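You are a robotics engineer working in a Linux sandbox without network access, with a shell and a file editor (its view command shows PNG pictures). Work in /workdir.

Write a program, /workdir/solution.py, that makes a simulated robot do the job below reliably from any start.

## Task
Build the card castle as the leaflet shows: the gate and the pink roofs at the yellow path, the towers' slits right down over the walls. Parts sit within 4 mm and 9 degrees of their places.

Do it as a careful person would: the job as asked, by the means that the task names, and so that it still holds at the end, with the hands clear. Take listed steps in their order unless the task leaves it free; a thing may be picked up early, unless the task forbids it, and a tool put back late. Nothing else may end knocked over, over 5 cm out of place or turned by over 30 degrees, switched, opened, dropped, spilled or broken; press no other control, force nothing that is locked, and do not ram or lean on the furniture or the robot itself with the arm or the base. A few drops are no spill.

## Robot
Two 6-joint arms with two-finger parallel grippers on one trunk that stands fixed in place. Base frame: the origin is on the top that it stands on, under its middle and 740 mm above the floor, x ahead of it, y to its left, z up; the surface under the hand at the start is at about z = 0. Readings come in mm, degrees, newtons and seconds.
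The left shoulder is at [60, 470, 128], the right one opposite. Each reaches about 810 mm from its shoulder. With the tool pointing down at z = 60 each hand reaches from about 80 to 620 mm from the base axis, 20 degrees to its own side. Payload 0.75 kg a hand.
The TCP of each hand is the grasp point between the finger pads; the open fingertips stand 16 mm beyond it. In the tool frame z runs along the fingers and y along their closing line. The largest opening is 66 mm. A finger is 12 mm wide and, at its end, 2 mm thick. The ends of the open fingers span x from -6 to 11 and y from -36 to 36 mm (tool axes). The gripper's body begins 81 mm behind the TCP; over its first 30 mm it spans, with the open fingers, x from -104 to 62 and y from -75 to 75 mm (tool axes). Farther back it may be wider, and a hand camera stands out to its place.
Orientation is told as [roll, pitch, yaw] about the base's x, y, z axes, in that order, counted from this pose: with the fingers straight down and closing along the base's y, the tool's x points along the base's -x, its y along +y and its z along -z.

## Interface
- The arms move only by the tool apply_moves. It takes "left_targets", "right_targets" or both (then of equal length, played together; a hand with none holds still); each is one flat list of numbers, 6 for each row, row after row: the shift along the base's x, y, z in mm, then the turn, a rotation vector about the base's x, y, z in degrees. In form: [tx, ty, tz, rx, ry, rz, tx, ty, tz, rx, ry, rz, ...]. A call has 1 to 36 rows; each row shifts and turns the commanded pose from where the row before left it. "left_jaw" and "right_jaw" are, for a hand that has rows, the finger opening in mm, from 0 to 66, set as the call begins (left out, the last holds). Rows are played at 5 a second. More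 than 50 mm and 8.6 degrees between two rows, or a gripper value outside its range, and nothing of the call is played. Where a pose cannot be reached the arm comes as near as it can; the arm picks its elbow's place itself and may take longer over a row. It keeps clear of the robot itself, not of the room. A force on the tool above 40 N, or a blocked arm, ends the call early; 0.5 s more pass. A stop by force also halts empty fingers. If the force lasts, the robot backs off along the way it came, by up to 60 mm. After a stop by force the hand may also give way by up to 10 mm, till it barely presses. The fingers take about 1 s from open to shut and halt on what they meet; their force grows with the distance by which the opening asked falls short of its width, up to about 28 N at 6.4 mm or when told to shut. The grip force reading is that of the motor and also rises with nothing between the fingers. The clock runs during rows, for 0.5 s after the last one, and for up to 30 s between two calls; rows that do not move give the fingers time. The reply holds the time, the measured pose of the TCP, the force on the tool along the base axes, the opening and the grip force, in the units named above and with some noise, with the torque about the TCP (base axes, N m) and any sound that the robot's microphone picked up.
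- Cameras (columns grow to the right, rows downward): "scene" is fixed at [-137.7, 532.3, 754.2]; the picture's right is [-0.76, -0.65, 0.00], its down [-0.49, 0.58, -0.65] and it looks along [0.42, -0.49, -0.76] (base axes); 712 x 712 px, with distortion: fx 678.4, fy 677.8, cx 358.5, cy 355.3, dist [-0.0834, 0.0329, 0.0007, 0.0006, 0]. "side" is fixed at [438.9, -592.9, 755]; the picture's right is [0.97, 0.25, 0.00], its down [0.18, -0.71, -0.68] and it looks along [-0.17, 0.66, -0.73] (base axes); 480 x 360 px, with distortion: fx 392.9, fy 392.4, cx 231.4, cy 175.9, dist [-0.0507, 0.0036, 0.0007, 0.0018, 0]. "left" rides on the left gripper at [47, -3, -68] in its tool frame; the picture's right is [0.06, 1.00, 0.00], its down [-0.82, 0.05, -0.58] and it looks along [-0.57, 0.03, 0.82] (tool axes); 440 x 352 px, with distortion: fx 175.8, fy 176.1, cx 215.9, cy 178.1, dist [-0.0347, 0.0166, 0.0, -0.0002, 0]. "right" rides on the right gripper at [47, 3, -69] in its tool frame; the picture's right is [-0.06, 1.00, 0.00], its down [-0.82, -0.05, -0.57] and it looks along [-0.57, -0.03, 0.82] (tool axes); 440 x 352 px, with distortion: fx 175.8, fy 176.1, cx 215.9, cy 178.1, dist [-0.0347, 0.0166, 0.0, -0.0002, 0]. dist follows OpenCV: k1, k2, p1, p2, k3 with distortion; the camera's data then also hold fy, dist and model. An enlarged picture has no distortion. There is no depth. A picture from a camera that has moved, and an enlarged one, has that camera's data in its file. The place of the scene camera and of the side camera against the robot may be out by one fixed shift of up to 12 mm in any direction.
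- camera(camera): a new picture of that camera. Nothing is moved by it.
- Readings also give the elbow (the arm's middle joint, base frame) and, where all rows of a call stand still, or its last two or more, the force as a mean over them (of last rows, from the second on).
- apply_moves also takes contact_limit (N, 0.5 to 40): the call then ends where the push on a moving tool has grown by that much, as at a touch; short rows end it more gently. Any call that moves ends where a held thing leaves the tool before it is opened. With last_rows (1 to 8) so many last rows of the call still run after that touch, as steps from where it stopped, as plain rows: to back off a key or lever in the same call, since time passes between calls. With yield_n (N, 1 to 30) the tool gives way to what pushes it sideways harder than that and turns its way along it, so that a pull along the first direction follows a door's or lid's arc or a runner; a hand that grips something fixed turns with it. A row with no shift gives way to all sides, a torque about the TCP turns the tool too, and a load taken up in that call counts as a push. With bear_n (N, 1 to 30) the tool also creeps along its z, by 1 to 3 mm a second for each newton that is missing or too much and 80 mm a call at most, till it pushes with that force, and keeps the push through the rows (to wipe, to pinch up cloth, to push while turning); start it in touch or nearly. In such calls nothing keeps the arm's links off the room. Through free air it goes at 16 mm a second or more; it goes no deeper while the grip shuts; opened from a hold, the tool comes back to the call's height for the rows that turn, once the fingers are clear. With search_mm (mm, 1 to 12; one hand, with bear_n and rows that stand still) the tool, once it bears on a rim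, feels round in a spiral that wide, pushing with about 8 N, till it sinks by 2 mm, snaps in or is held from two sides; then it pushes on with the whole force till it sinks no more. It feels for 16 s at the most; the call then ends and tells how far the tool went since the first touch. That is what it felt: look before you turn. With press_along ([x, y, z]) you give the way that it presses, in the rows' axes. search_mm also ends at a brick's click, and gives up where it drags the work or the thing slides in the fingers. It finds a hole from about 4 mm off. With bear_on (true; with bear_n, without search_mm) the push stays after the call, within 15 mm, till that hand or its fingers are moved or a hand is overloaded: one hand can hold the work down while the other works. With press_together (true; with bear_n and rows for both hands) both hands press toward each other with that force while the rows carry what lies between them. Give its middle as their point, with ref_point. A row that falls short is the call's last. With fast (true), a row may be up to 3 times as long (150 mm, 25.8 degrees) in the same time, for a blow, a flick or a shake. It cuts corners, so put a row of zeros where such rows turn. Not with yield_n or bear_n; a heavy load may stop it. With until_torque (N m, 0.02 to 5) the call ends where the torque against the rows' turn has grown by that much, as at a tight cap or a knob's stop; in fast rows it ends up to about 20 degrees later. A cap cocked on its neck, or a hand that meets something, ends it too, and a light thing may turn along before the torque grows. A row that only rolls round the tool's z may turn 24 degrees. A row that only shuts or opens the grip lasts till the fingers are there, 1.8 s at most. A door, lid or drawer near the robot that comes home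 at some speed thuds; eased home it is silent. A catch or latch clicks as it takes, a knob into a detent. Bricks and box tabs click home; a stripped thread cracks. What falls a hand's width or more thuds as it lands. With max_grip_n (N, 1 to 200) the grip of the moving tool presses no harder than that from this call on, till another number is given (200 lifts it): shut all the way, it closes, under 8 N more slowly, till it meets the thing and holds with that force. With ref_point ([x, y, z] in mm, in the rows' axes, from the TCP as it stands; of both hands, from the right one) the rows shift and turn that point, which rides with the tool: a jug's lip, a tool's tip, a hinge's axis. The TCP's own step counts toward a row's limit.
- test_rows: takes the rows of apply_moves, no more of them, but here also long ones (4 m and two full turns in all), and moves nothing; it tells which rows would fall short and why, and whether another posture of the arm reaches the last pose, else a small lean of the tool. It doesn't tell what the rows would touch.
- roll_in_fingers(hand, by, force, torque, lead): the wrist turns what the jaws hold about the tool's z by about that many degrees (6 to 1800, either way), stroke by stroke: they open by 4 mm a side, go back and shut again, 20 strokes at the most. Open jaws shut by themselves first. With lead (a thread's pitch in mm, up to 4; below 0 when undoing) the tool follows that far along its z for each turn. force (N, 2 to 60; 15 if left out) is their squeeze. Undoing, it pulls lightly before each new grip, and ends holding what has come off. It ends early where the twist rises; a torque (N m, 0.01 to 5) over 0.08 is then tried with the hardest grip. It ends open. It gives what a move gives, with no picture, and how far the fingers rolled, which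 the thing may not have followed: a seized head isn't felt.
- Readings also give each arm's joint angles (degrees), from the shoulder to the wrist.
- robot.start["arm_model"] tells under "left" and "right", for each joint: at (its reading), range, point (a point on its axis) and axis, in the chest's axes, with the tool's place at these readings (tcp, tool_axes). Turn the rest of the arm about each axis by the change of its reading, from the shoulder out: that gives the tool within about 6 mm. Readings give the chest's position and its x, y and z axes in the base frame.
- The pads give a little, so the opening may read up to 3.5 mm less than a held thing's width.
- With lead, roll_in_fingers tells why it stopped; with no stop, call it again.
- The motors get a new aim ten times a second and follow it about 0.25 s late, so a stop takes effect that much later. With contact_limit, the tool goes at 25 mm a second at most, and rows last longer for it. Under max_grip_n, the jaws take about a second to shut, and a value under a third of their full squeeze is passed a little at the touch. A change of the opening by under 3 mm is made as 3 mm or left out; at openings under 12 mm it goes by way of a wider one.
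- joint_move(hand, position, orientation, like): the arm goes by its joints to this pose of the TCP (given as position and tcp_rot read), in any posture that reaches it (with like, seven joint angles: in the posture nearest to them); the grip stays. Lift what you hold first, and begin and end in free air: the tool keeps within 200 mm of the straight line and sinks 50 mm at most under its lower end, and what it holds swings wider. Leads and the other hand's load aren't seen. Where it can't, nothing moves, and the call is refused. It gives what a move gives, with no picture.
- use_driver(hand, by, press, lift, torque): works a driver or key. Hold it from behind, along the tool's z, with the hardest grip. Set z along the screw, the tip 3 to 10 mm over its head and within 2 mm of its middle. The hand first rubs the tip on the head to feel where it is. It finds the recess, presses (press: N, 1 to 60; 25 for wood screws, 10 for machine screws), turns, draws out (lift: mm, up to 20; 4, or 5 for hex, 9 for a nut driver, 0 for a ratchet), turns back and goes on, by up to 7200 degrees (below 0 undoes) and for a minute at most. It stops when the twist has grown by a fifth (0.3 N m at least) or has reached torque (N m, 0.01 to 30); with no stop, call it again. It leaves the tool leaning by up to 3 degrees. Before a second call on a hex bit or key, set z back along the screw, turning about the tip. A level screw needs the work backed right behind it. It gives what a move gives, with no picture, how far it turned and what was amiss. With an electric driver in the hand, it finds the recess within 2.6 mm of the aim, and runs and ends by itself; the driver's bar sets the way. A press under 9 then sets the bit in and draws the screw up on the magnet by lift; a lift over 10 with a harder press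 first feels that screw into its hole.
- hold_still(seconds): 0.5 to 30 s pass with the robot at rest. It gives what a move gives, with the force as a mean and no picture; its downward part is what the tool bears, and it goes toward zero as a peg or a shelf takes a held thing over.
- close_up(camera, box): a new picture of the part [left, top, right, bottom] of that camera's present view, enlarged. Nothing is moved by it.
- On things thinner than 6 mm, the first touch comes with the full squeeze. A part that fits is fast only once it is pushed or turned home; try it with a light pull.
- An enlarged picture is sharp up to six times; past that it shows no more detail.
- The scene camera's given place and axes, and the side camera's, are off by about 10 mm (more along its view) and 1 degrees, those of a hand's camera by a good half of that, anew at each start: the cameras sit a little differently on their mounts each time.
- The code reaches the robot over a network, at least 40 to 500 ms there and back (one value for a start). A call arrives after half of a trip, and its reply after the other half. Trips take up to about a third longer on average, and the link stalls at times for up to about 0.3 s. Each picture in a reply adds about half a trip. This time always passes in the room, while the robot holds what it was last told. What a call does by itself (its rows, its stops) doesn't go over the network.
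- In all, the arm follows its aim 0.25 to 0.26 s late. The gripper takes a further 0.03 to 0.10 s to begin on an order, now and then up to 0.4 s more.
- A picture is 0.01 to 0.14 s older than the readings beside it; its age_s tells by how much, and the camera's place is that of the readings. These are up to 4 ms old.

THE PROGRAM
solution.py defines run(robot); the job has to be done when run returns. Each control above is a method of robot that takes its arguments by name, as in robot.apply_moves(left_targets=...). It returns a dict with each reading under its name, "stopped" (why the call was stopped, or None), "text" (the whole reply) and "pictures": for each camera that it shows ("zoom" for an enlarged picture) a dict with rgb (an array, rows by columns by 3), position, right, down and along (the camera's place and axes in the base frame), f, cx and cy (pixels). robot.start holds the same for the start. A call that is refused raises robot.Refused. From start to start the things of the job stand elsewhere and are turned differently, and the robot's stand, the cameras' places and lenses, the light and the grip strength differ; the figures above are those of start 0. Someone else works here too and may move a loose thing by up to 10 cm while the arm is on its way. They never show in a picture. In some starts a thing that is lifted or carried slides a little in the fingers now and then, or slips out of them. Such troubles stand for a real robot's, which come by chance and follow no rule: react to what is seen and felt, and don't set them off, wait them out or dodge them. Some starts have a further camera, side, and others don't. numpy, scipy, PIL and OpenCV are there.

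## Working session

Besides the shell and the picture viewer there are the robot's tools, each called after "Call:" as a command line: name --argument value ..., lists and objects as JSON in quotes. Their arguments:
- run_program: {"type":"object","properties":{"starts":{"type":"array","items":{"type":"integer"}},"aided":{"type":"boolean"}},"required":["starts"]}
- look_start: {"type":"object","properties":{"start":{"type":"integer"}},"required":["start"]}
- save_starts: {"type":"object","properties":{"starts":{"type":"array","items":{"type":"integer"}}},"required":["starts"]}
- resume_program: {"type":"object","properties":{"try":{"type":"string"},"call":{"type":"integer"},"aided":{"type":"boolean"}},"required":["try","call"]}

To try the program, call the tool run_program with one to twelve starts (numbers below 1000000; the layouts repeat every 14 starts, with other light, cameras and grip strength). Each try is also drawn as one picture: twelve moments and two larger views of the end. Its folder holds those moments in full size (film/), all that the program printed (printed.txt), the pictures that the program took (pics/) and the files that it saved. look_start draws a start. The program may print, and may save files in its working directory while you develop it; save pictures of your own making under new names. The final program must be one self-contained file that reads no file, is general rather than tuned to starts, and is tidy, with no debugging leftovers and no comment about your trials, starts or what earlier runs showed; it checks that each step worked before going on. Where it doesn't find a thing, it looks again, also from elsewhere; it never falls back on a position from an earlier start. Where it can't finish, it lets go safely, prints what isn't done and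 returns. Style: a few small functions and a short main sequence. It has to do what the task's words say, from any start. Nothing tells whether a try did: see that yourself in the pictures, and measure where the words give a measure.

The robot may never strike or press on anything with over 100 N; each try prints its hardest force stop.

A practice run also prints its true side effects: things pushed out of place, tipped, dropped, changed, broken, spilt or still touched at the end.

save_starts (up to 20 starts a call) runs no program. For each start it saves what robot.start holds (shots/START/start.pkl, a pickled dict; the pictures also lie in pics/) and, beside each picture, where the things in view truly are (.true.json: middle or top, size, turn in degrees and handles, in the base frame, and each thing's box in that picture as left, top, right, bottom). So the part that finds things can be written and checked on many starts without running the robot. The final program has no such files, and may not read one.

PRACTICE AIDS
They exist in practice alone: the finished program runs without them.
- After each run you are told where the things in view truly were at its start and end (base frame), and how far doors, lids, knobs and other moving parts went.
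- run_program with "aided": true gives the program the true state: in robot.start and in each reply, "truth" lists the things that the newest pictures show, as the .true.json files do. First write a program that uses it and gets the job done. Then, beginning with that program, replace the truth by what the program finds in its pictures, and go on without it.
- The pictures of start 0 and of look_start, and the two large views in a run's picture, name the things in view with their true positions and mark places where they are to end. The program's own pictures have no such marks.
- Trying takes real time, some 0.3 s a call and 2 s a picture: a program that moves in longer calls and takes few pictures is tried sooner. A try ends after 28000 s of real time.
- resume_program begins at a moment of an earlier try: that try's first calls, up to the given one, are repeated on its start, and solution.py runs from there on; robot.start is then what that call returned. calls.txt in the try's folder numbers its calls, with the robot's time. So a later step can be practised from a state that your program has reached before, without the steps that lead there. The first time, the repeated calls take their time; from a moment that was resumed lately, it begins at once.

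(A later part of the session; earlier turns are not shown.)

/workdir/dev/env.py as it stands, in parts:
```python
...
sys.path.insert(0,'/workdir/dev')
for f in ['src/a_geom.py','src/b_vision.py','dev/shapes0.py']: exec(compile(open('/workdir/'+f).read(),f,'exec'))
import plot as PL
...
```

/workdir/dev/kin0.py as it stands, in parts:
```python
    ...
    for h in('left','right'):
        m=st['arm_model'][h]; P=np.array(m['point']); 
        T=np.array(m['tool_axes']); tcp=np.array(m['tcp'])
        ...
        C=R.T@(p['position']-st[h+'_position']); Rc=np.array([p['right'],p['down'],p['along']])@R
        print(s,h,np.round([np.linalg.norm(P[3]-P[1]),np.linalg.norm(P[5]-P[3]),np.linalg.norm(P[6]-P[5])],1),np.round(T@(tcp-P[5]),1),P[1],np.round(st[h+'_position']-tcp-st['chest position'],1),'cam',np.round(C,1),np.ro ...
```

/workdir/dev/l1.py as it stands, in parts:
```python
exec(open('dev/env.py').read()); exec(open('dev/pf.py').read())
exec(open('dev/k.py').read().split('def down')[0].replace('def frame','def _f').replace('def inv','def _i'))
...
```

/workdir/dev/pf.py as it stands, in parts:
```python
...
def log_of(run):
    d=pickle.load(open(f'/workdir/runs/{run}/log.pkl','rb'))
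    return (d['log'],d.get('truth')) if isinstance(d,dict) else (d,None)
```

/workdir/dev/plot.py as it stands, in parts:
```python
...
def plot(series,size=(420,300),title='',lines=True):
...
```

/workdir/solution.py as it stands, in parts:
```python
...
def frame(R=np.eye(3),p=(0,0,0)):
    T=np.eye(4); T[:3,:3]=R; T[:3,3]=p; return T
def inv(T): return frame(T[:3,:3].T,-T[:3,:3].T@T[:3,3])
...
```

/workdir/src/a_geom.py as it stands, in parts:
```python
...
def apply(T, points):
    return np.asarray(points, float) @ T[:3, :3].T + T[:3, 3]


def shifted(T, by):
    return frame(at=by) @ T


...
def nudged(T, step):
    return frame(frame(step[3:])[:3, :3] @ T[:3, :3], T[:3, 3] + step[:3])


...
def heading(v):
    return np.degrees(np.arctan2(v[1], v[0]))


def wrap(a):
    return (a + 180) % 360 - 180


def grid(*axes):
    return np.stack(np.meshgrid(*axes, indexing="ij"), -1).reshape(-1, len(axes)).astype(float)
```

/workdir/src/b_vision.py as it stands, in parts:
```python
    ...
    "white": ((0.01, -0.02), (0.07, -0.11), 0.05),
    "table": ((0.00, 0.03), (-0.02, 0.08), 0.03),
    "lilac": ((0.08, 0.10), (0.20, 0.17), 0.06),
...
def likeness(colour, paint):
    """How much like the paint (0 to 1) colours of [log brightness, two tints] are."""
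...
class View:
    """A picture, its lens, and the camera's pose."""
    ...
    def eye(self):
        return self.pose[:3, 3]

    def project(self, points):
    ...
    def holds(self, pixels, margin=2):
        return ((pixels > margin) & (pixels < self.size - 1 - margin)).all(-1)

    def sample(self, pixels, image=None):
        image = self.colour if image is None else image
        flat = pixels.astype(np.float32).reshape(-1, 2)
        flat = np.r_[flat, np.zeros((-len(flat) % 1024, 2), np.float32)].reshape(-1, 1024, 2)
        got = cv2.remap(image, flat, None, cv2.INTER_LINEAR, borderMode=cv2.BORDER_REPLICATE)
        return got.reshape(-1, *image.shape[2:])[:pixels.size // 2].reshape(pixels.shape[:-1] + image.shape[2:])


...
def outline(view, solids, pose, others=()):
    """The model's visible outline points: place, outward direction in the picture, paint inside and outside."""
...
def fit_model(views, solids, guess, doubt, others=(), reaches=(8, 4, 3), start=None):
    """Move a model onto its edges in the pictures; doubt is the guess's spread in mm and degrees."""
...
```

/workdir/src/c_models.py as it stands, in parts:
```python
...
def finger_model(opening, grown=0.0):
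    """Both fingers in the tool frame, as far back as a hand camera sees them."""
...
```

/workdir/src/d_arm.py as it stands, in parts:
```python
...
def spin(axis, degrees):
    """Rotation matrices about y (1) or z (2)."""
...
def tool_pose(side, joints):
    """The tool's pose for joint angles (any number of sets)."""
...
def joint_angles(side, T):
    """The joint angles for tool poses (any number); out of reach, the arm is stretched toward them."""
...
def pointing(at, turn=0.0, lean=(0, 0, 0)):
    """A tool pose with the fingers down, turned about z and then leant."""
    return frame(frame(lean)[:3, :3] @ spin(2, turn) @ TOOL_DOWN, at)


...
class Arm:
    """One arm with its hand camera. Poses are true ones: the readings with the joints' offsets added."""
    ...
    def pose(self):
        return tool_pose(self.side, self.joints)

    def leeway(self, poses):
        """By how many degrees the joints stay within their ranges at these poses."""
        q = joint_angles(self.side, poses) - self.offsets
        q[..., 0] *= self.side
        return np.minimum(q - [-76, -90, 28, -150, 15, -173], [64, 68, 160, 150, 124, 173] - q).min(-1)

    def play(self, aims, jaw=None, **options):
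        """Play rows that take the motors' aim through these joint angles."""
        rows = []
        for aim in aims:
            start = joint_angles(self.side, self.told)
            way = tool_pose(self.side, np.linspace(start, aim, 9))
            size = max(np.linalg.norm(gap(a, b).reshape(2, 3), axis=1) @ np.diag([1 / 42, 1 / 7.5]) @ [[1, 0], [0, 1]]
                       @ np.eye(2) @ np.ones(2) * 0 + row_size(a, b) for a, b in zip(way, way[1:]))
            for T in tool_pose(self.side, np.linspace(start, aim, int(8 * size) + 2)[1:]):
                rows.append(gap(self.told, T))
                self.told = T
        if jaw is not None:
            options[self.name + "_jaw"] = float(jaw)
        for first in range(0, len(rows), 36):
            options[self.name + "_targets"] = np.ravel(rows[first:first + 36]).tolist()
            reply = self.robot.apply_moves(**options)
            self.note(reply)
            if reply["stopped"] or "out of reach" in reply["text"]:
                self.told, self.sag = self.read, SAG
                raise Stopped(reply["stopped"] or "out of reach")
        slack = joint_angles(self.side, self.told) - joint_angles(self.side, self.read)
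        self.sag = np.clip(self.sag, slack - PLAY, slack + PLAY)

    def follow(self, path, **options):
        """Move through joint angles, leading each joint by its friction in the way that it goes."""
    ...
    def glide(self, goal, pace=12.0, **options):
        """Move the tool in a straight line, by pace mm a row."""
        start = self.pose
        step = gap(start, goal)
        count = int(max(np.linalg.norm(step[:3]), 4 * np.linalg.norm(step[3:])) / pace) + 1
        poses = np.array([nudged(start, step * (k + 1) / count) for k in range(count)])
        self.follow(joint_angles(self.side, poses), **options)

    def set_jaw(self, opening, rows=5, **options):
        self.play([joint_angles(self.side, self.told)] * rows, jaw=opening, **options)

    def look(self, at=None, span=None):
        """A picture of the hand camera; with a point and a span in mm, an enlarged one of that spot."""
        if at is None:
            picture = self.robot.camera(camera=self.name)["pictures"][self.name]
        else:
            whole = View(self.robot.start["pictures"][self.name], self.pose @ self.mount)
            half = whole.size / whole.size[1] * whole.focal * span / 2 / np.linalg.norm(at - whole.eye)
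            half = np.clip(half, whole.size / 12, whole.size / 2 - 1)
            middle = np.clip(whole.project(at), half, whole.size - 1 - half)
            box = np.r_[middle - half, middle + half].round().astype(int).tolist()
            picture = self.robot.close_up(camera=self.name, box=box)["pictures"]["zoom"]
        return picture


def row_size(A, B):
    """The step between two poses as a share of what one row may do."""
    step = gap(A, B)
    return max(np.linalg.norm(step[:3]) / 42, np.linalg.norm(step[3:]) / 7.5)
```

```bash
cd /workdir && python3 - <<'E'
s=open('src/d_arm.py').read()
a=s.index('            size = max(np.linalg.norm(gap(a, b).reshape'); b=s.index('            for T in tool_pose(self.side, np.linspace(start, aim, int(8')
s=s[:a]+'            size = max(row_size(a, b) for a, b in zip(way, way[1:]))\n'+s[b:]
s=s.replace('''"zoom"]
        return picture
''','''"zoom"]
        view = View(picture, cast=self.cast)
        self.read = view.pose @ inv(self.told_mount)
        view.arm, view.joints = self, joint_angles(self.side, self.read)
        view.pose, view.hand = self.pose @ self.mount, [(finger_model(self.opening, 0.8), self.pose)]
        return view
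''')
open('src/d_arm.py','w').write(s)
s=open('src/b_vision.py').read()
s=s.replace('''    "table":''','''    "rim": ((0.01, -0.02), (0.10, -0.06), 0.07),
    "table":''')
open('src/b_vision.py','w').write(s)
E
cat > src/e_calib.py <<'E'


# ---------------------------------------------------------------- finding out where cameras and hands truly are

def calibrate_camera(arm):
    """Find the hand camera's place on the gripper from the outline of the fingertips."""
    slip, firmness = np.eye(4), np.diag(1 / np.square([5, 5, 5, 0.5, 0.5, 0.5]))
    for opening in (24, 62):
        arm.set_jaw(opening, rows=6)
        view = arm.look(apply(arm.pose, [0, 0, 12]), 85)
        view.pose, view.hand, fingers = arm.told_mount, [], finger_model(opening)
        points, out = outline(view, fingers, slip)[:2]
        shifts = grid(*[np.arange(-10, 10.1, 2)] * 3)
        pixels = view.project(points + shifts[:, None])
        light = view.colour[..., 0].copy()
        contrast = np.clip(view.sample(pixels + 6 * out, light) - view.sample(pixels - 6 * out, light), -0.8, 0.8)
        start = frame(at=shifts[contrast.sum(1).argmax()])
        fit = fit_model([view], fingers, slip, firmness, reaches=(12, 6, 4, 3), start=start)
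        log("fingers", arm.name, gap(np.eye(4), fit.pose), fit.share, fit.count)
        if fit.share > 0.5:
            slip, firmness = fit.pose, firmness + fit.firmness
    arm.mount = inv(slip) @ arm.told_mount


def find_base(view):
    """The base as one picture shows it, turned by some multiple of 90 degrees; None if it isn't seen."""
    cells = grid(np.arange(-40, 481, 4), np.arange(-320, 321, 4), [FLOOR])
    pixels = view.project(cells)
    green = view.sample(pixels, likeness(view.colour, "green")) * view.holds(pixels)
    green, best = green.reshape(131, 161).astype(np.float32), (0.0, None)
    square = grid(np.arange(-140, 141, 4), np.arange(-140, 141, 4), [0])
    for turn in range(0, 90, 3):
        ring = np.abs(square @ spin(2, turn)).max(1).reshape(71, 71)
        pattern = np.select([ring < 50, ring < 86, ring < 99, ring < 112], [-0.5, 0.3, 1, -0.8]).astype(np.float32)
        _, score, _, (column, row) = cv2.minMaxLoc(cv2.filter2D(green, -1, pattern, borderType=cv2.BORDER_CONSTANT))
        if score > best[0]:
            best = score, frame(turn * Z, cells[row * 161 + column] * [1, 1, 0])
    if best[0] < 200:
        return None
    fit = fit_model([view], BASE, best[1], [30, 30, 30, 8, 8, 8], reaches=(14, 10, 6, 4, 3))
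    return fit if fit.share > 0.5 and fit.count > 120 else None


def calibrate_arms(arms, views):
    """Find the joints' offsets with which all pictures agree on one base, and return the base's pose."""
    seen = [(view, fit) for view in views for fit in [find_base(view)] if fit]
    first = min((fit.pose for _, fit in seen), key=lambda T: sum(np.abs(T - f.pose).sum() for _, f in seen))
    first = frame(heading(first[:, 0]) * Z, first[:3, 3] * [1, 1, 0])
    marks = []
    for view, fit in seen:
        quarters = np.round(wrap(heading(first[:, 0]) - heading(fit.pose[:, 0])) / 90)
        spread = 4 * np.linalg.inv(fit.firmness + 1e-4 * np.eye(6)) + np.diag([0.3, 0.3, 0.3, 0.1, 0.1, 0.1]) ** 2
        marks.append((view, fit.pose @ frame(90 * quarters * Z), np.linalg.cholesky(np.linalg.inv(spread)).T))
    mounts = [arm.mount for arm in arms]
    doubt = np.r_[[3] * 6 + [0.5] * 3 + [0.4] * 3, [3] * 6 + [0.5] * 3 + [0.4] * 3, 99, 99, 0.5, 99]

    def misfit(values):
        base = nudged(first, np.r_[values[24:27], 0, 0, values[27]])
        for arm, mount, own in zip(arms, mounts, values[:24].reshape(2, 12)):
            arm.offsets, arm.mount = own[:6], frame(own[9:], own[6:9]) @ mount
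        misses = [weight @ gap(found, view.pose @ inv(camera_pose(view)) @ base) for view, found, weight in marks]
        return np.r_[np.concatenate(misses), values / doubt], base

    values = least_squares(lambda values: misfit(values)[0], np.zeros(28), loss="soft_l1", max_nfev=25).x
    values = least_squares(lambda values: misfit(values)[0], values, loss="cauchy", f_scale=2, max_nfev=8).x
    misses, base = misfit(values)
    log("calibration", len(views), len(seen), values.round(1), np.abs(misses[:-28]).reshape(-1, 6).max(1).round(1))
    for view in views:
        view.pose = camera_pose(view)
        view.hand = [(view.hand[0][0], view.pose @ inv(view.arm.mount))]
    return path_first(base, views)


def camera_pose(view):
    return tool_pose(view.arm.side, view.joints + view.arm.offsets) @ view.arm.mount


def path_first(base, views):
    """The base's pose with -y toward its yellow path."""
    path = grid([-12, 0, 12], [-92, -85, -78], [FLOOR])
    turned = [base @ frame(90 * k * Z) for k in range(4)]
    return max(turned, key=lambda T: sum(likeness(v.sample(v.project(apply(T, path))), "yellow").sum() for v in views))
E
cat > dev/hdr.py <<'E'


import pickle, time as _time
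np.set_printoptions(suppress=True, precision=2, linewidth=200)
_LOG = open("log.txt", "w")
_T0 = _time.time()
REC = []


def log(*a):
    print("%5.0f" % (_time.time() - _T0), *[round(float(x), 2) if isinstance(x, (float, np.floating)) else x for x in a], file=_LOG, flush=True)


class Spy:
    def __init__(s, robot):
        s.robot, s.start, s.Refused, s.truth = robot, robot.start, robot.Refused, robot.start.get("truth")

    def __getattr__(s, name):
        def call(**kw):
            r = getattr(s.robot, name)(**kw)
            s.truth = r.get("truth") or s.truth
            REC.append((name, kw, r))
            return r
        return call


def dump(**kw):
    pickle.dump(dict(rec=REC, **kw), open("log.pkl", "wb"))
E
cat > dev/x1.py <<'E'


SURVEY = [([210, 400, 300], -90, (0, 0)), ([210, 290, 300], -90, (10, 0)), ([200, 300, 260], -180, (0, 0)), ([200, 150, 260], -180, (0, 0)),
          ([170, 0, 190], -180, (0, 25)), ([190, -20, 180], -90, (-25, 0)), ([210, 170, 290], -90, (10, 0)), ([140, 20, 180], 0, (0, 30)), ([190, -10, 180], 30, (-15, 10))]


def travel(arm, T):
    arm.follow([joint_angles(arm.side, T)] * 2)


def setup(robot):
    arms = [Arm(robot, n) for n in ("left", "right")]
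    for arm in arms:
        p = arm.pose[:3, 3]
        arm.glide(shifted(arm.pose, [min(p[0], 330) - p[0], 0, max(0, 280 - p[2]) * (abs(p[1]) > 200)]), 40)
        travel(arm, pointing([280, 450 * arm.side, 300]))
    views = []
    for arm in arms:
        s = arm.side
        for k, (p, turn, lean) in enumerate(SURVEY):
            travel(arm, pointing(np.multiply(p, [1, s, 1]), s * turn, (s * lean[0], lean[1], 0)))
            if k == 0:
                calibrate_camera(arm)
            views.append(arm.look())
        travel(arm, pointing([280, 450 * arm.side, 300]))
    base = calibrate_arms(arms, views)
    log("base", base[:3, 3], heading(base[:, 0]))
    return arms, views, base


def settle(arm, goal, tol=0.5, tries=8):
    errs = []
    for _ in range(tries):
        e = gap(arm.pose, goal)
        errs.append(round(float(np.hypot(*e[:2])), 1))
        if np.hypot(*e[:2]) < tol and abs(e[2]) < 2 * tol:
            break
        arm.glide(goal, 3)
    log("settle", errs, gap(arm.pose, goal))
E
cat > dev/x2.py <<'E'


def run(robot):
    robot = Spy(robot)
    try:
        arms, views, base = setup(robot)
        L, R = arms
        rng = np.random.default_rng(1)
        for k in range(10):
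            T = pointing([rng.uniform(180, 260), rng.uniform(-60, 60), 170], rng.uniform(-180, 0), (0, rng.uniform(0, 30), 0))
            if L.leeway(T) < 1: continue
            travel(L, shifted(T, 20 * Z)); L.glide(T, 6); settle(L, T)
            es = []
            for h in (3, 6, 9, 12, 15):
                L.glide(shifted(T, -h * Z), 1.5); es.append(gap(L.pose, shifted(T, -h * Z))[:3].round(1).tolist())
            log("descent", es)
        # the right hand as the left camera sees it
        travel(L, pointing([280, 450, 300]))
        L.set_jaw(66)
        shots = []
        for turn in (0, 90):
            travel(R, pointing([230, -150, 170], turn))
            travel(L, pointing([230, 250, 190], -90, (-45, 0, 0)))
            shots.append((L.look(apply(R.pose, [0, 0, -90]), 330), R.pose, REC[-1][2]))
        dump(shots=[(r["pictures"]["zoom"], v.pose, T) for v, T, r in shots])
    except Exception:
        import traceback; log(traceback.format_exc()); dump()
E
cat > dev/mk.sh <<'E'
#!/bin/bash
cd /workdir; cat src/*.py dev/hdr.py "$@" > solution.py; python3 -m py_compile solution.py && wc -l solution.py
E
chmod +x dev/mk.sh; dev/mk.sh dev/x1.py dev/x2.py
```

```text
666 solution.py
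```

Call:
run_program --starts '[3]' --aided true

```text
start 3: the program ran to its end; ended at 214 s after 151 calls; force stops 0; side effects: none; picture: runs/011_start3/film.png
truly, at the start (base frame, mm): castle base middle [201.0, -26.0, 10.0], turned -92.0 degrees; gate wall middle [44.0, 218.0, 38.0], turned -93.0 degrees; slit tower middle [201.0, 281.0, 54.0], turned -106.0 degrees; pink tower roof middle [36.0, -179.0, 39.0], turned -73.0 degrees; castle wall middle [89.0, 216.0, 38.0], turned -93.0 degrees; slit tower middle [209.0, 144.0, 54.0], turned 170.0 degrees; pink tower roof middle [142.0, -301.0, 39.0], turned 83.0 degrees; castle wall middle [134.0, 214.0, 38.0], turned -93.0 degrees; slit tower middle [248.0, -195.0, 54.0], turned 52.0 degrees; blue tower roof middle [26.0, -288.0, 39.0], turned -60.0 degrees; castle wall middle [-1.0, 220.0, 38.0], turned -93.0 degrees; slit tower middle [273.0, -325.0, 54.0], turned 22.0 degrees; blue tower roof middle [152.0, -215.0, 39.0], turned 83.0 degrees; tower board middle [147.0, -258.0, 3.0], turned -97.0 degrees; coin chute middle [330.0, -695.0, 46.0], turned -180.0 degrees; castle leaflet middle [443.0, -65.0, 133.0], turned -90.0 degrees
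truly, at the end (base frame, mm): castle base middle [201.0, -26.0, 10.0], turned -92.0 degrees; gate wall middle [44.0, 218.0, 38.0], turned -93.0 degrees; slit tower middle [201.0, 281.0, 54.0], turned -106.0 degrees; pink tower roof middle [36.0, -179.0, 39.0], turned -73.0 degrees; castle wall middle [89.0, 216.0, 38.0], turned -93.0 degrees; slit tower middle [209.0, 144.0, 54.0], turned 170.0 degrees; pink tower roof middle [142.0, -301.0, 39.0], turned 83.0 degrees; castle wall middle [134.0, 214.0, 38.0], turned -93.0 degrees; slit tower middle [248.0, -195.0, 54.0], turned 52.0 degrees; blue tower roof middle [26.0, -288.0, 39.0], turned -60.0 degrees; castle wall middle [-1.0, 220.0, 38.0], turned -93.0 degrees; slit tower middle [273.0, -325.0, 54.0], turned 22.0 degrees; blue tower roof middle [152.0, -215.0, 39.0], turned 83.0 degrees; tower board middle [147.0, -258.0, 3.0], turned -97.0 degrees; wall board middle [114.0, 215.0, 10.0], turned -93.0 degrees; castle leaflet middle [443.0, -65.0, 133.0], turned -90.0 degrees
```

```bash
cd /workdir && cat runs/011_start3/log.txt | cut -c1-260; python3 - <<'E'
import pickle,sys; sys.path.insert(0,'dev')
import numpy as np,cv2,plot as PL
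d=pickle.load(open('runs/011_start3/log.pkl','rb'))
ims=[]
for p,C,T in d['shots']:
    im=cv2.resize(np.clip(255*(p['rgb']/255.)**.6,0,255).astype(np.uint8),None,fx=2,fy=2,interpolation=cv2.INTER_CUBIC)
    pr=lambda P:tuple(np.round(((lambda c:c[:2]/c[2])((T[:3,:3]@P+T[:3,3]-C[:3,3])@C[:3,:3])*p['f']+[p['cx'],p['cy']]+.5)*2).astype(int))
    ax=0 if len(ims)==0 else 1
    for a in range(-120,121,20):
        for z in range(-220,21,20):
            P=np.zeros(3); P[ax]=a; P[2]=z; cv2.circle(im,pr(P),3 if a==0 or z==0 else 2,(255,0,0) if a>=0 else (0,255,0),-1)
    ims.append(im[::-1,::-1])
PL.grid(ims,2,'/tmp/a.png')
E
```

```text
    3 fingers left [ 3.49  1.48 -2.56  0.12  0.13  0.32] 0.99 162
    4 fingers left [ 3.79  1.44 -3.33  0.16  0.22  0.37] 1.0 125
   16 fingers right [-6.13 -1.73 11.45  0.07 -0.4  -0.12] 0.98 165
   17 fingers right [-6.11 -1.72 11.42  0.2  -0.43  0.09] 1.0 146
   33 calibration 18 17 [-0.3 -0.1 -0.1  0.5 -1.9 -1.8 -0.2 -0.2  0.1  0.1 -0.  -0.   0.4  0.1  0.2 -0.8 -2.8 -1.   0.2  0.3 -0.2 -0.2  0.2 -0.   6.3 -6.3 -0.   2.2] [0.5 0.1 0.4 0.2 0.4 0.4 0.2 0.5 0.4 0.4 0.3 0.4 0.6 0.7 0.9 0.3 0.4]
   33 base [207.11 -26.29  -0.03] -92.05
   36 settle [0.1] [-0.   -0.11  0.33 -0.37 -0.57  0.32]
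   38 descent [[1.4, 0.2, 5.7], [1.5, 0.6, 1.1], [0.6, 0.1, 1.8], [0.1, -1.1, -1.3], [-0.6, -1.4, 0.2]]
   42 settle [1.3, 0.8, 0.6, 1.0, 1.2, 1.1, 1.3, 1.5] [ 0.32 -1.11  1.1  -0.15 -0.01  0.11]
   43 descent [[0.9, -0.5, -0.2], [1.2, -1.1, 1.8], [-0.7, -1.0, 0.3], [-1.2, -1.7, 2.7], [0.2, 0.3, -0.2]]
   45 settle [2.2, 0.2] [0.16 0.16 0.41 0.14 0.05 0.09]
   46 descent [[-0.5, 0.8, 0.7], [0.7, -1.9, 0.1], [0.3, -0.8, 2.4], [0.6, -0.7, -0.5], [-0.7, -0.6, -0.7]]
   49 settle [1.4, 0.6, 0.6, 1.0, 0.8, 1.0, 1.1, 0.3] [-0.3   0.06 -0.14 -0.01 -0.13 -0.19]
   50 descent [[-1.2, 0.5, 0.3], [-0.6, 0.7, 1.3], [0.8, 0.8, 3.4], [-0.4, -0.9, 2.2], [0.2, -0.2, 0.8]]
   54 settle [1.1, 1.2, 1.4, 1.0, 1.4, 0.7, 2.0, 0.6] [-0.98  0.78 -1.44  0.51  0.41  0.05]
   56 descent [[-1.1, 1.0, 0.1], [-1.2, 0.9, -0.6], [0.2, -0.1, 2.9], [0.2, -0.0, 0.7], [-0.0, -0.5, 0.8]]
   57 settle [0.5] [ 0.2  -0.4  -0.47  0.47  0.29  0.28]
   58 descent [[0.5, 0.1, 0.9], [0.9, -0.2, 1.2], [-0.4, -0.8, 0.9], [-0.4, 0.1, -0.0], [0.2, -0.2, 2.4]]
   62 settle [3.2, 1.6, 0.6, 1.3, 1.0, 0.6, 1.1, 1.6] [ 0.44 -0.77 -0.21 -0.23 -0.11 -0.01]
   63 descent [[-0.2, -0.1, -0.6], [-0.0, 0.1, 1.1], [-0.1, 0.5, -0.7], [-0.3, 1.0, -0.9], [-0.9, 1.8, -0.8]]
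   66 settle [0.9, 0.5, 0.6, 0.3, 0.9, 0.4] [ 0.44  0.02 -0.52  0.03  0.23 -0.02]
   67 descent [[0.9, 0.2, 0.2], [-0.1, 0.3, 1.4], [-1.5, 0.2, 1.1], [0.7, 0.7, 0.7], [0.7, 0.6, 0.3]]
```

View /tmp/a.png

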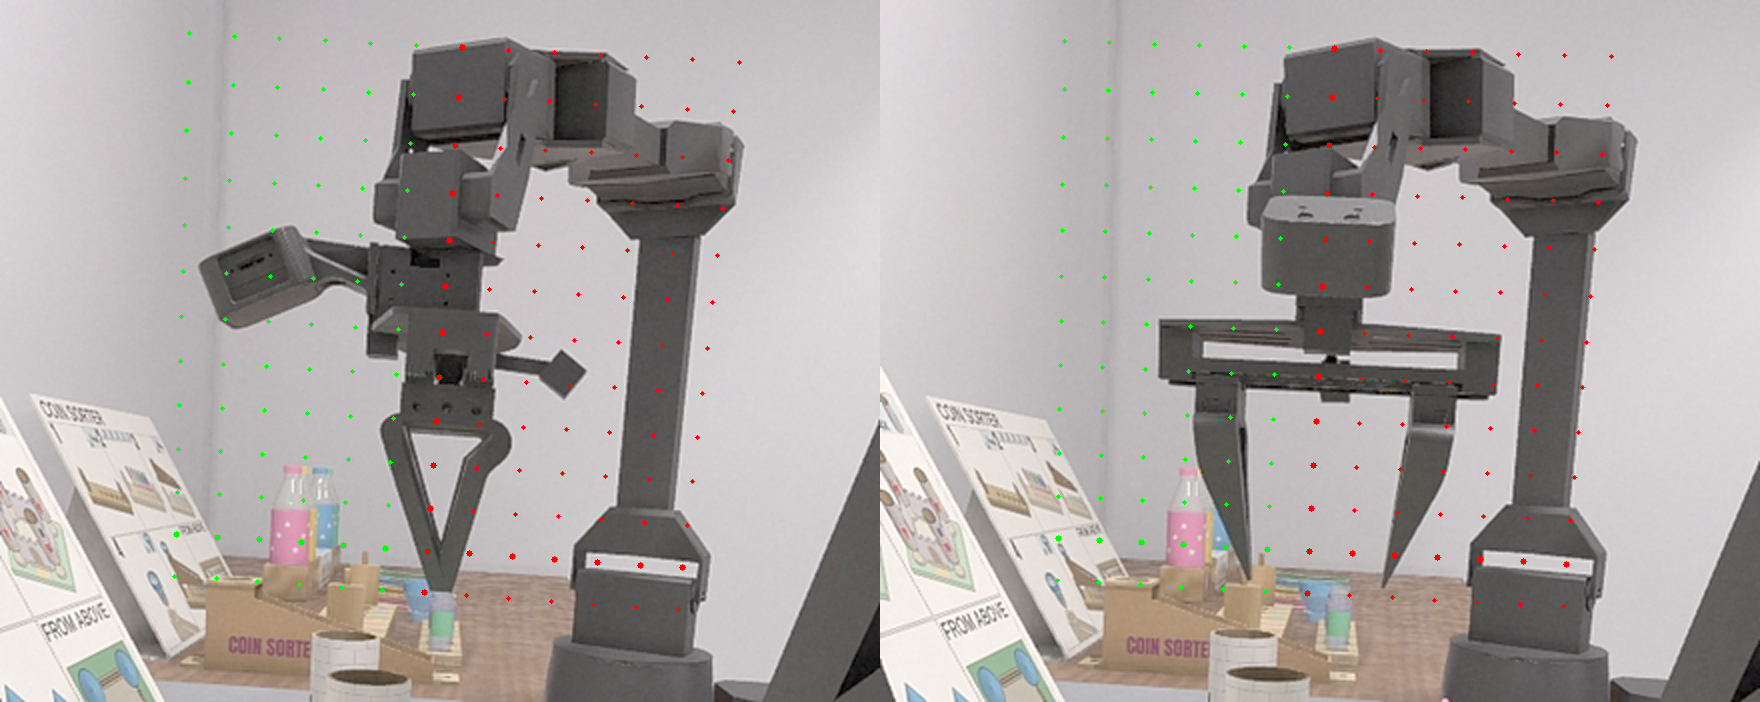

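```bash
cd /workdir && cat > dev/env.py <<'E'
import sys,glob,pickle,time
sys.path.insert(0,'/workdir/dev')
for f in sorted(glob.glob('/workdir/src/*.py')): exec(compile(open(f).read(),f,'exec'))
import plot as PL
np.set_printoptions(suppress=True,precision=2,linewidth=190)
def log(*a): print(*[round(float(x),2) if isinstance(x,(float,np.floating)) else x for x in a])
def note(*a,**k): pass
def load(run): return pickle.load(open(glob.glob(f'/workdir/runs/{run}*/log.pkl')[0],'rb'))
class Replay:
    class Refused(Exception): pass
    def __init__(s,d,start): s.rec,s.k,s.start=d['rec'],0,start
    def __getattr__(s,name):
        def call(**kw):
            n,_,r=s.rec[s.k]; s.k+=1; assert n==name,(n,name,s.k); return r
        return call
def draw(view,rgb,items,scale=2,others=(),col=(255,0,0),im=None):
    if im is None: im=cv2.resize(rgb,None,fx=scale,fy=scale,interpolation=cv2.INTER_CUBIC)
    for solids,pose in items:
        P,out,i,o=outline(view,solids,pose,others)
        if len(P):
            for u in (view.project(apply(pose,P))+.5)*scale-.5: cv2.circle(im,(int(round(u[0]*16)),int(round(u[1]*16))),12,col,-1,cv2.LINE_AA,4)
    return im
E
sed -i 's/pickle.dump(dict(rec=REC, \*\*kw)/pickle.dump(dict(rec=REC, start=START[0], **kw)/; s/^REC = \[\]/REC, START = [], []/; s/robot.start.get("truth")$/robot.start.get("truth")\n        START.append(dict(robot.start))/' dev/hdr.py
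cat > dev/c1.py <<'E'
exec(open('dev/env.py').read()); exec(open('dev/x1.py').read())
d=load('011_start3'); st=pickle.load(open('shots/3/start.pkl','rb'))
rb=Replay(d,st); arms,views,base=setup(rb)
print(st['arm_model']['right']['point'][:2], st['chest position'] if 'chest position' in st else st.keys())
A=arms[0]; hist=[]
_play=Arm.play
def play(s,aims,**k):
    q0,a0=s.joints,joint_angles(s.side,s.told); sag=s.sag.copy(); _play(s,aims,**k); hist.append((q0,a0+s.offsets,s.joints,joint_angles(s.side,s.told)+s.offsets,sag))
Arm.play=play
src=open('dev/x2.py').read().replace('robot = Spy(robot)','').replace('arms, views, base = setup(robot)','pass').replace('dump(','dict(')
log=lambda *a:0
exec(src); run(rb)
H=np.array([h for h in hist if np.abs(h[3]-h[1]).max()<3])
PL.grid([PL.plot([(np.arange(len(H)),H[:,3,j]-H[:,2,j]),(np.arange(len(H)),H[:,2,j]-H[:,0,j])],(800,280),f'j{j} slack (red), moved (blue)') for j in range(6)],2,'/tmp/a.png')
E
python3 dev/c1.py
```

```text
fingers left [ 3.49  1.48 -2.56  0.12  0.13  0.32] 0.99 162
fingers left [ 3.79  1.44 -3.33  0.16  0.22  0.37] 1.0 125
fingers right [-6.13 -1.73 11.45  0.07 -0.4  -0.12] 0.98 165
fingers right [-6.11 -1.72 11.42  0.2  -0.43  0.09] 1.0 146
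calibration 18 17 [-0.3 -0.1 -0.1  0.5 -1.9 -1.8 -0.2 -0.2  0.1  0.1 -0.  -0.   0.4  0.1  0.2 -0.8 -2.8 -1.   0.2  0.3 -0.2 -0.2  0.2 -0.   6.3 -6.3 -0.   2.2] [0.5 0.1 0.4 0.2 0.4 0.4 0.2 0.5 0.4 0.4 0.3 0.4 0.6 0.7 0.9 0.3 0.4]
base [207.11 -26.29  -0.03] -92.05
[[60.0, -470.0, -48.0], [60.0, -470.0, 0.0]] [-0.1, -0.0, 127.9]
```

View /tmp/a.png

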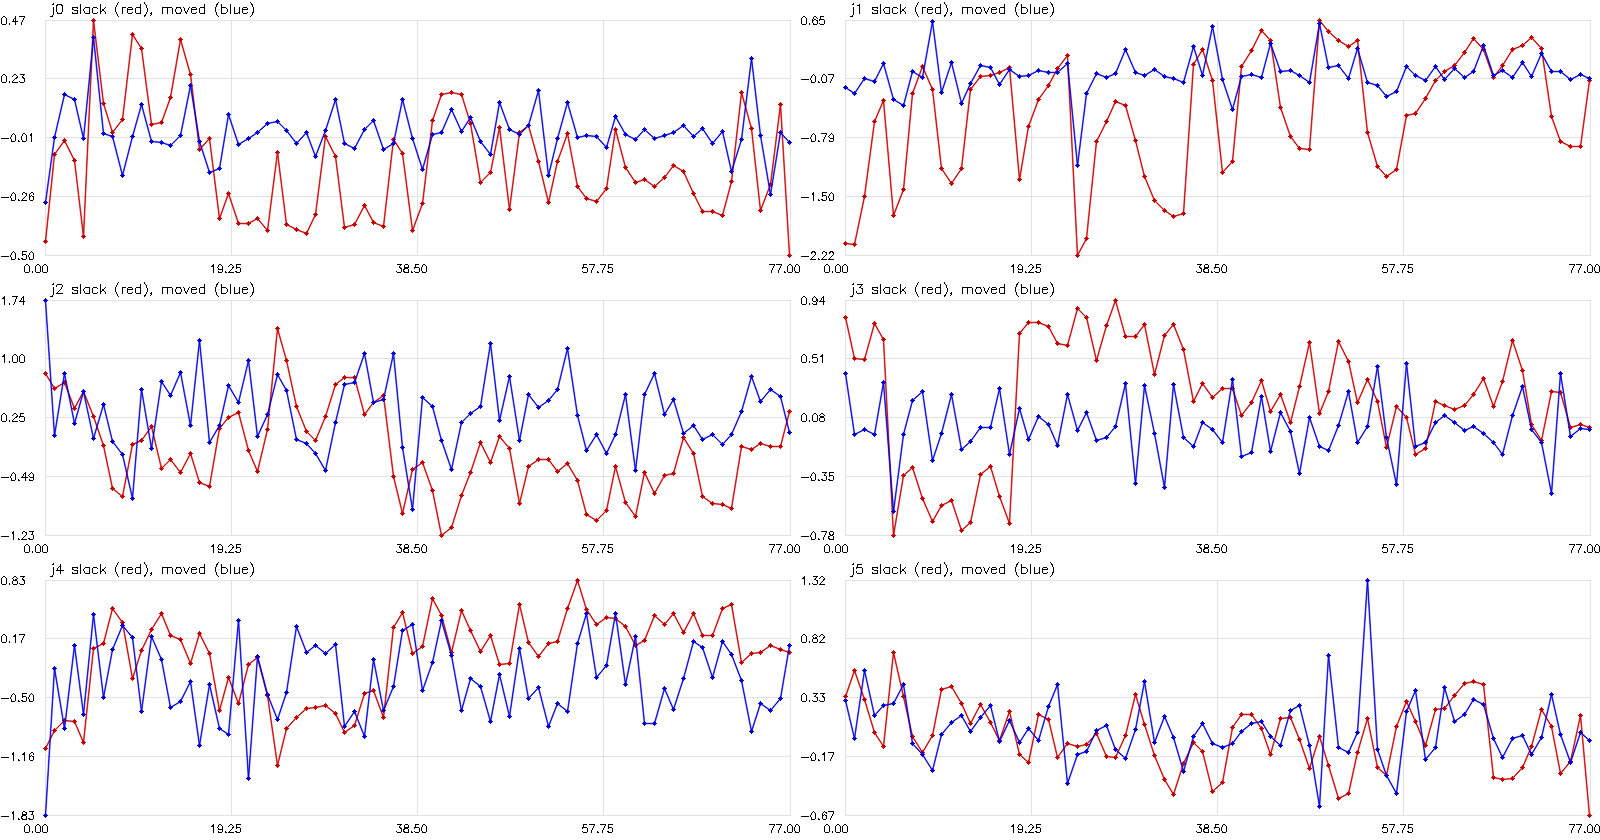

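```bash
cd /workdir && cat > dev/c2.py <<'E'
exec(open('dev/env.py').read()); exec(open('dev/pf.py').read())
L,_=log_of('005_start3'); L=[l for l in L if l['kind']=='move'][3:259]
def rp(r): return frame(Rotation.from_euler('xyz',r['left_tcp_rot'],degrees=True).as_matrix()@TOOL_DOWN,r['left_position'])
qc=np.array([joint_angles(1,l['cmd']) for l in L]); qr=np.array([joint_angles(1,rp(l['read'])) for l in L])
def jac(q):
    T=tool_pose(1,q); return np.array([gap(T,tool_pose(1,q+1e-3*e))/1e-3 for e in np.eye(6)]).T*np.r_[[1e-3*180/np.pi]*3,1,1,1][:,None]
tau=np.array([jac(q).T@np.r_[l['read']['left_force'],l['read']['left_moment']] for q,l in zip(qr,L)])
n=np.arange(len(L)); kp=np.array([43,265,227,10.4,37.1,10.4])*np.pi/180
PL.grid([PL.plot([(n,(qc-qr)[:,j]),(n,-tau[:,j]/kp[j])],(800,280),f'j{j} slack (red), torque/kp (blue)') for j in range(6)],2,'/tmp/a.png')
E
python3 dev/c2.py
```

```text
(no output)
```

View /tmp/a.png

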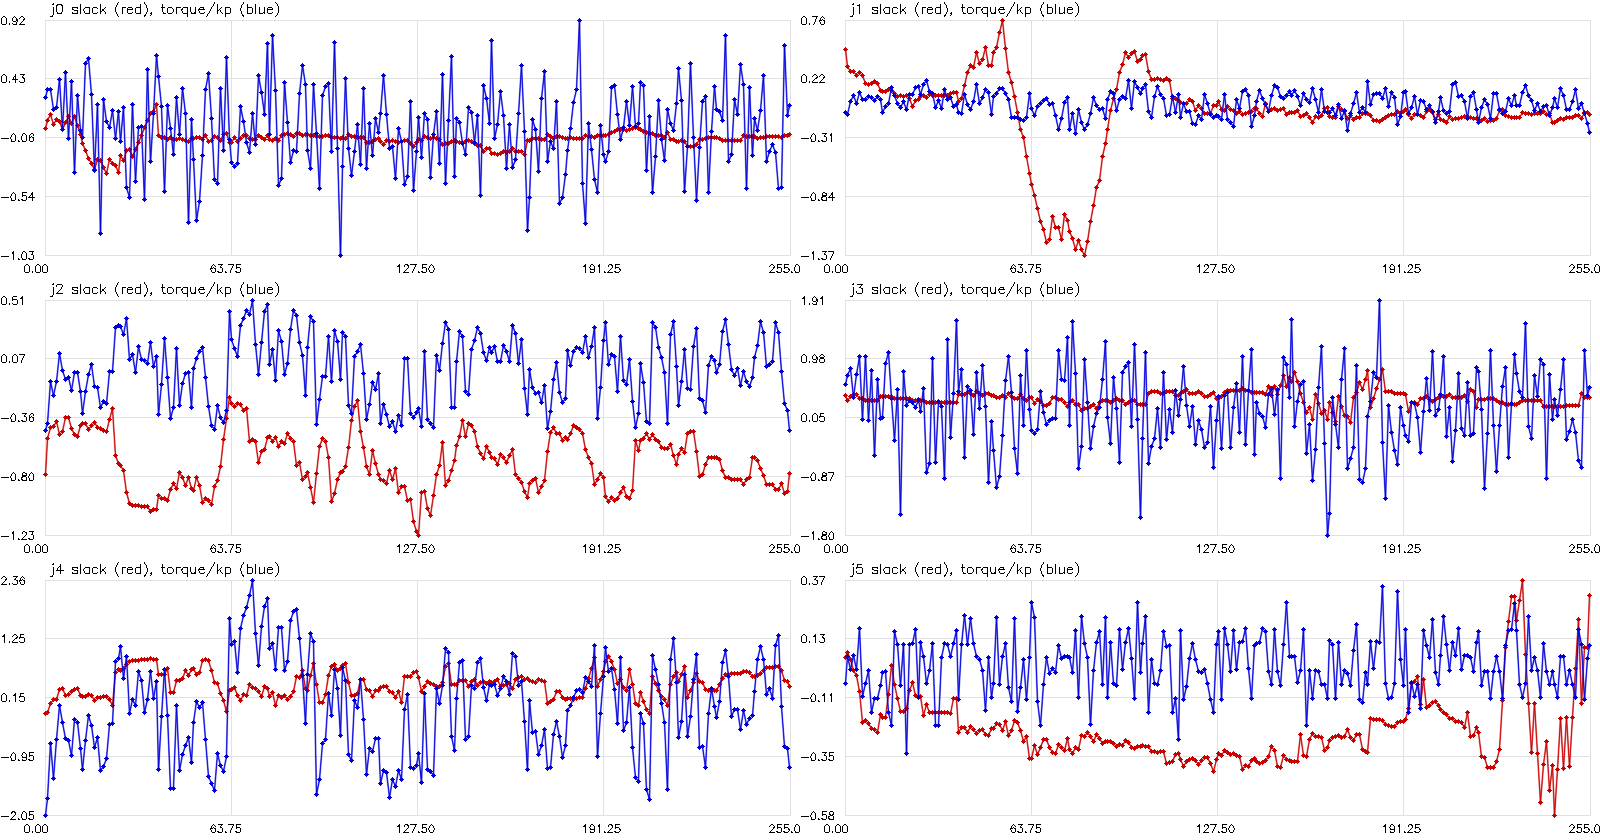

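```bash
cd /workdir && cat > dev/c3.py <<'E'
exec(open('dev/env.py').read()); exec(open('dev/x1.py').read())
d=load('011_start3'); st=pickle.load(open('shots/3/start.pkl','rb'))
_ls=least_squares
def least_squares(f,x,**k):
    t=time.time(); r=_ls(f,x,**k); C=np.linalg.inv(r.jac.T@r.jac); print(r.nfev,r.status,round(r.cost,1),np.sqrt(np.diag(C)).round(2),round(time.time()-t,1))
    r2=_ls(lambda v:np.r_[f(v),(v[24]-(r.x[24]-6))*10],r.x,loss='soft_l1'); print('forced',round(r2.cost,1),r2.x.round(1))
    return r
rb=Replay(d,st); arms,views,base=setup(rb)
E
python3 dev/c3.py
```

```text
fingers left [ 3.49  1.48 -2.56  0.12  0.13  0.32] 0.99 162
fingers left [ 3.79  1.44 -3.33  0.16  0.22  0.37] 1.0 125
fingers right [-6.13 -1.73 11.45  0.07 -0.4  -0.12] 0.98 165
fingers right [-6.11 -1.72 11.42  0.2  -0.43  0.09] 1.0 146
15 2 5.1 [0.21 0.31 0.47 0.16 0.33 0.42 0.4  0.41 0.45 0.11 0.11 0.4  0.2  0.44 0.62 0.19 0.4  0.42 0.44 0.46 0.51 0.13 0.12 0.4  1.98 1.46 0.49 0.26] 3.1
forced 9.4 [-0.8 -0.4  0.4  0.2 -2.1 -1.9 -0.3 -0.1  0.3  0.2  0.  -0.   0.7 -0.4  1.  -0.4 -3.  -0.8  0.   0.2  0.1 -0.3  0.2 -0.   0.4 -7.   0.1  2. ]
3 2 5.2 [0.21 0.31 0.47 0.16 0.33 0.42 0.38 0.39 0.45 0.11 0.1  0.4  0.2  0.43 0.6  0.19 0.39 0.42 0.42 0.43 0.49 0.12 0.12 0.4  1.94 1.43 0.49 0.25] 0.5
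forced 9.4 [-0.8 -0.4  0.4  0.2 -2.1 -1.9 -0.3 -0.1  0.3  0.2  0.  -0.   0.7 -0.4  1.  -0.4 -3.  -0.8  0.   0.2  0.1 -0.3  0.2 -0.   0.4 -7.   0.1  2. ]
calibration 18 17 [-0.3 -0.1 -0.1  0.5 -1.9 -1.8 -0.2 -0.2  0.1  0.1 -0.  -0.   0.4  0.1  0.2 -0.8 -2.8 -1.   0.2  0.3 -0.2 -0.2  0.2 -0.   6.3 -6.3 -0.   2.2] [0.5 0.1 0.4 0.2 0.4 0.4 0.2 0.5 0.4 0.4 0.3 0.4 0.6 0.7 0.9 0.3 0.4]
base [207.11 -26.29  -0.03] -92.05
```

```bash
cd /workdir && cat > dev/x3.py <<'E'


TIP = np.array([3.5, 0, 16])


def grasp(point, closing, approach):
    R = np.array([np.cross(closing, approach), closing, approach]).T
    return frame(R, point - R @ TIP)


def true_things(robot, word):
    return [t for t in robot.truth if word in t["name"]]


def shot(tag, view, **kw):
    SHOTS.append(dict(tag=tag, pic=list(REC[-1][2]["pictures"].values())[0], pose=view.pose, hand=view.hand[0][1], opening=view.arm.opening, **kw))


SHOTS = []


def run(robot):
    robot = Spy(robot)
    try:
        arms, views, base = setup(robot)
        L, R = arms
        tb = [t for t in robot.start["truth"] if t["name"] == "castle base"][0]
        fix = base @ inv(frame(tb["yaw"] * Z, [*tb["centre"][:2], 0]))
        walls = sorted([fix @ frame(t["yaw"] * Z, [*t["centre"][:2], 6]) for t in robot.start["truth"] if t["name"].endswith("wall")], key=lambda T: T[0, 3])
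        W = walls[1]
        th = np.radians(35)
        G = grasp(np.array([0, 0, 58.0]), X, np.array([0, -np.sin(th), -np.cos(th)]))
        if (W @ G)[2, 0] > 0:
            G = G @ frame(180 * Z)
        log("leeway", L.leeway(W @ G), W @ G)
        travel(L, pointing([250, 300, 300], -180))
        travel(L, shifted(W @ G, 120 * Z))
        L.glide(shifted(W @ G, 40 * Z), jaw=39)
        v = L.look(apply(W, [0, 0, 35]), 130)
        f = fit_model([v], WALL, W, [4, 4, 2, 1, 1, 2], [(WALL, T) for T in walls if T is not W], reaches=(16, 8, 4, 3))
        log("wall", gap(W, f.pose), f.share, f.count); shot("wall", v, items=[("WALL", f.pose)])
        W = f.pose
        L.glide(shifted(W @ G, 12 * Z), 6); settle(L, shifted(W @ G, 10 * Z), 1.0)
        v = L.look(apply(W, [0, 0, 35]), 130)
        f = fit_model([v], WALL, W, [4, 4, 2, 1, 1, 2], [(WALL, T) for T in walls if T is not walls[1]], reaches=(8, 4, 3))
        log("wall", gap(W, f.pose), f.share, f.count); shot("wall", v, items=[("WALL", f.pose)])
        W = f.pose
        for h in (7, 4, 1, 0):
            L.glide(shifted(W @ G, h * Z), 1.5); log("down", h, gap(L.pose, W @ G))
        shot("at", L.look(apply(W, [0, 0, 50]), 70), items=[])
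        L.set_jaw(0, rows=8, max_grip_n=6); log("grip", L.opening, L.grip, REC[-1][2]["text"][-300:])
        shot("gripped", L.look(apply(W, [0, 0, 50]), 70), items=[])
        held = inv(L.pose) @ W
        L.glide(shifted(L.pose, 20 * Z), 3); L.glide(shifted(L.pose, 90 * Z)); log("lifted", L.opening, L.grip)
        goal = base @ frame(at=[0, -PITCH, FLOOR])
        if goal[:3, 0] @ W[:3, 0] < 0:
            goal = goal @ frame(180 * Z)
        v = L.look(apply(L.pose @ held, [0, 0, 30]), 130)
        f = fit_model([v], WALL, L.pose @ held, [3, 3, 3, 5, 5, 5], reaches=(16, 8, 4, 3))
        log("held", gap(L.pose @ held, f.pose), f.share, f.count); shot("held", v, items=[("WALL", f.pose)])
        held = inv(L.pose) @ f.pose
        L.glide(shifted(goal @ inv(held), 110 * Z), 25); L.glide(shifted(goal @ inv(held), 22 * Z))
        v = L.look()
        f = fit_model([v], BASE, base, [3, 3, 3, 1, 1, 1], [(WALL, L.pose @ held)], reaches=(8, 4, 3))
        log("base", gap(base, f.pose), f.share, f.count); shot("base", v, items=[("BASE", f.pose)])
        goal = f.pose @ inv(base) @ goal
        v = L.look(apply(L.pose @ held, [0, 0, 20]), 130)
        f = fit_model([v], WALL, L.pose @ held, [3, 3, 3, 5, 5, 5], reaches=(8, 4, 3))
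        log("held", gap(L.pose @ held, f.pose), f.share, f.count); shot("held", v, items=[("WALL", f.pose)])
        held = inv(L.pose) @ f.pose
        settle(L, shifted(goal @ inv(held), 12 * Z), 0.8)
        for h in (9, 6, 3, 0, -1):
            L.glide(shifted(goal @ inv(held), h * Z), 1.5); log("in", h, gap(L.pose @ held, goal), L.opening, L.grip)
        shot("in", L.look(apply(goal, [0, 0, 20]), 130), items=[])
        L.set_jaw(39); L.glide(shifted(L.pose, 15 * Z), 3); L.glide(shifted(L.pose, 60 * Z))
        shot("done", L.look(), items=[])
        log([t for t in robot.truth if "gate" in t["name"]], goal[:3, 3])
    except Exception:
        import traceback; log(traceback.format_exc())
    dump(shots=SHOTS)
E
cat > dev/shots.py <<'E'
exec(open('/workdir/dev/env.py').read())
d=load(sys.argv[1]); S=d['shots']
sel=range(len(S)) if len(sys.argv)<3 else eval(sys.argv[2])
sc=float(sys.argv[3]) if len(sys.argv)>3 else 1.2
ims=[]
for k in sel:
    s=S[k]; v=View(s['pic'],s['pose']); v.hand=[(finger_model(s['opening'],.8),s['hand'])]
    im=draw(v,s['pic']['rgb'],[(globals()[n],T) for n,T in s['items']],sc); cv2.putText(im,f"{k} {s['tag']}",(5,15),0,.5,(255,255,0),1); ims.append(im)
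PL.grid(ims,int(sys.argv[4]) if len(sys.argv)>4 else 3,'/tmp/a.png')
E
dev/mk.sh dev/x1.py dev/x3.py
```

```text
720 solution.py
```

Call:
run_program --starts '[3]' --aided true

```text
start 3: the program ran to its end; ended at 128 s after 83 calls; force stops 0; side effects: none; picture: runs/012_start3/film.png
truly, at the start (base frame, mm): castle base middle [201.0, -26.0, 10.0], turned -92.0 degrees; gate wall middle [44.0, 218.0, 38.0], turned -93.0 degrees; slit tower middle [201.0, 281.0, 54.0], turned -106.0 degrees; pink tower roof middle [36.0, -179.0, 39.0], turned -73.0 degrees; castle wall middle [89.0, 216.0, 38.0], turned -93.0 degrees; slit tower middle [209.0, 144.0, 54.0], turned 170.0 degrees; pink tower roof middle [142.0, -301.0, 39.0], turned 83.0 degrees; castle wall middle [134.0, 214.0, 38.0], turned -93.0 degrees; slit tower middle [248.0, -195.0, 54.0], turned 52.0 degrees; blue tower roof middle [26.0, -288.0, 39.0], turned -60.0 degrees; castle wall middle [-1.0, 220.0, 38.0], turned -93.0 degrees; slit tower middle [273.0, -325.0, 54.0], turned 22.0 degrees; blue tower roof middle [152.0, -215.0, 39.0], turned 83.0 degrees; tower board middle [147.0, -258.0, 3.0], turned -97.0 degrees; coin chute middle [330.0, -695.0, 46.0], turned -180.0 degrees; castle leaflet middle [443.0, -65.0, 133.0], turned -90.0 degrees
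truly, at the end (base frame, mm): castle base middle [201.0, -26.0, 10.0], turned -92.0 degrees; gate wall middle [132.0, -25.0, 44.0], turned -92.0 degrees; slit tower middle [201.0, 281.0, 54.0], turned -106.0 degrees; pink tower roof middle [36.0, -179.0, 39.0], turned -73.0 degrees; castle wall middle [89.0, 216.0, 38.0], turned -93.0 degrees; slit tower middle [209.0, 144.0, 54.0], turned 170.0 degrees; pink tower roof middle [142.0, -301.0, 39.0], turned 83.0 degrees; castle wall middle [134.0, 214.0, 38.0], turned -93.0 degrees; slit tower middle [248.0, -195.0, 54.0], turned 52.0 degrees; blue tower roof middle [26.0, -288.0, 39.0], turned -60.0 degrees; castle wall middle [-1.0, 220.0, 38.0], turned -93.0 degrees; slit tower middle [273.0, -325.0, 54.0], turned 22.0 degrees; blue tower roof middle [152.0, -215.0, 39.0], turned 83.0 degrees; tower board middle [147.0, -258.0, 3.0], turned -97.0 degrees; wall board middle [114.0, 215.0, 10.0], turned -93.0 degrees; castle leaflet middle [443.0, -65.0, 133.0], turned -90.0 degrees
```

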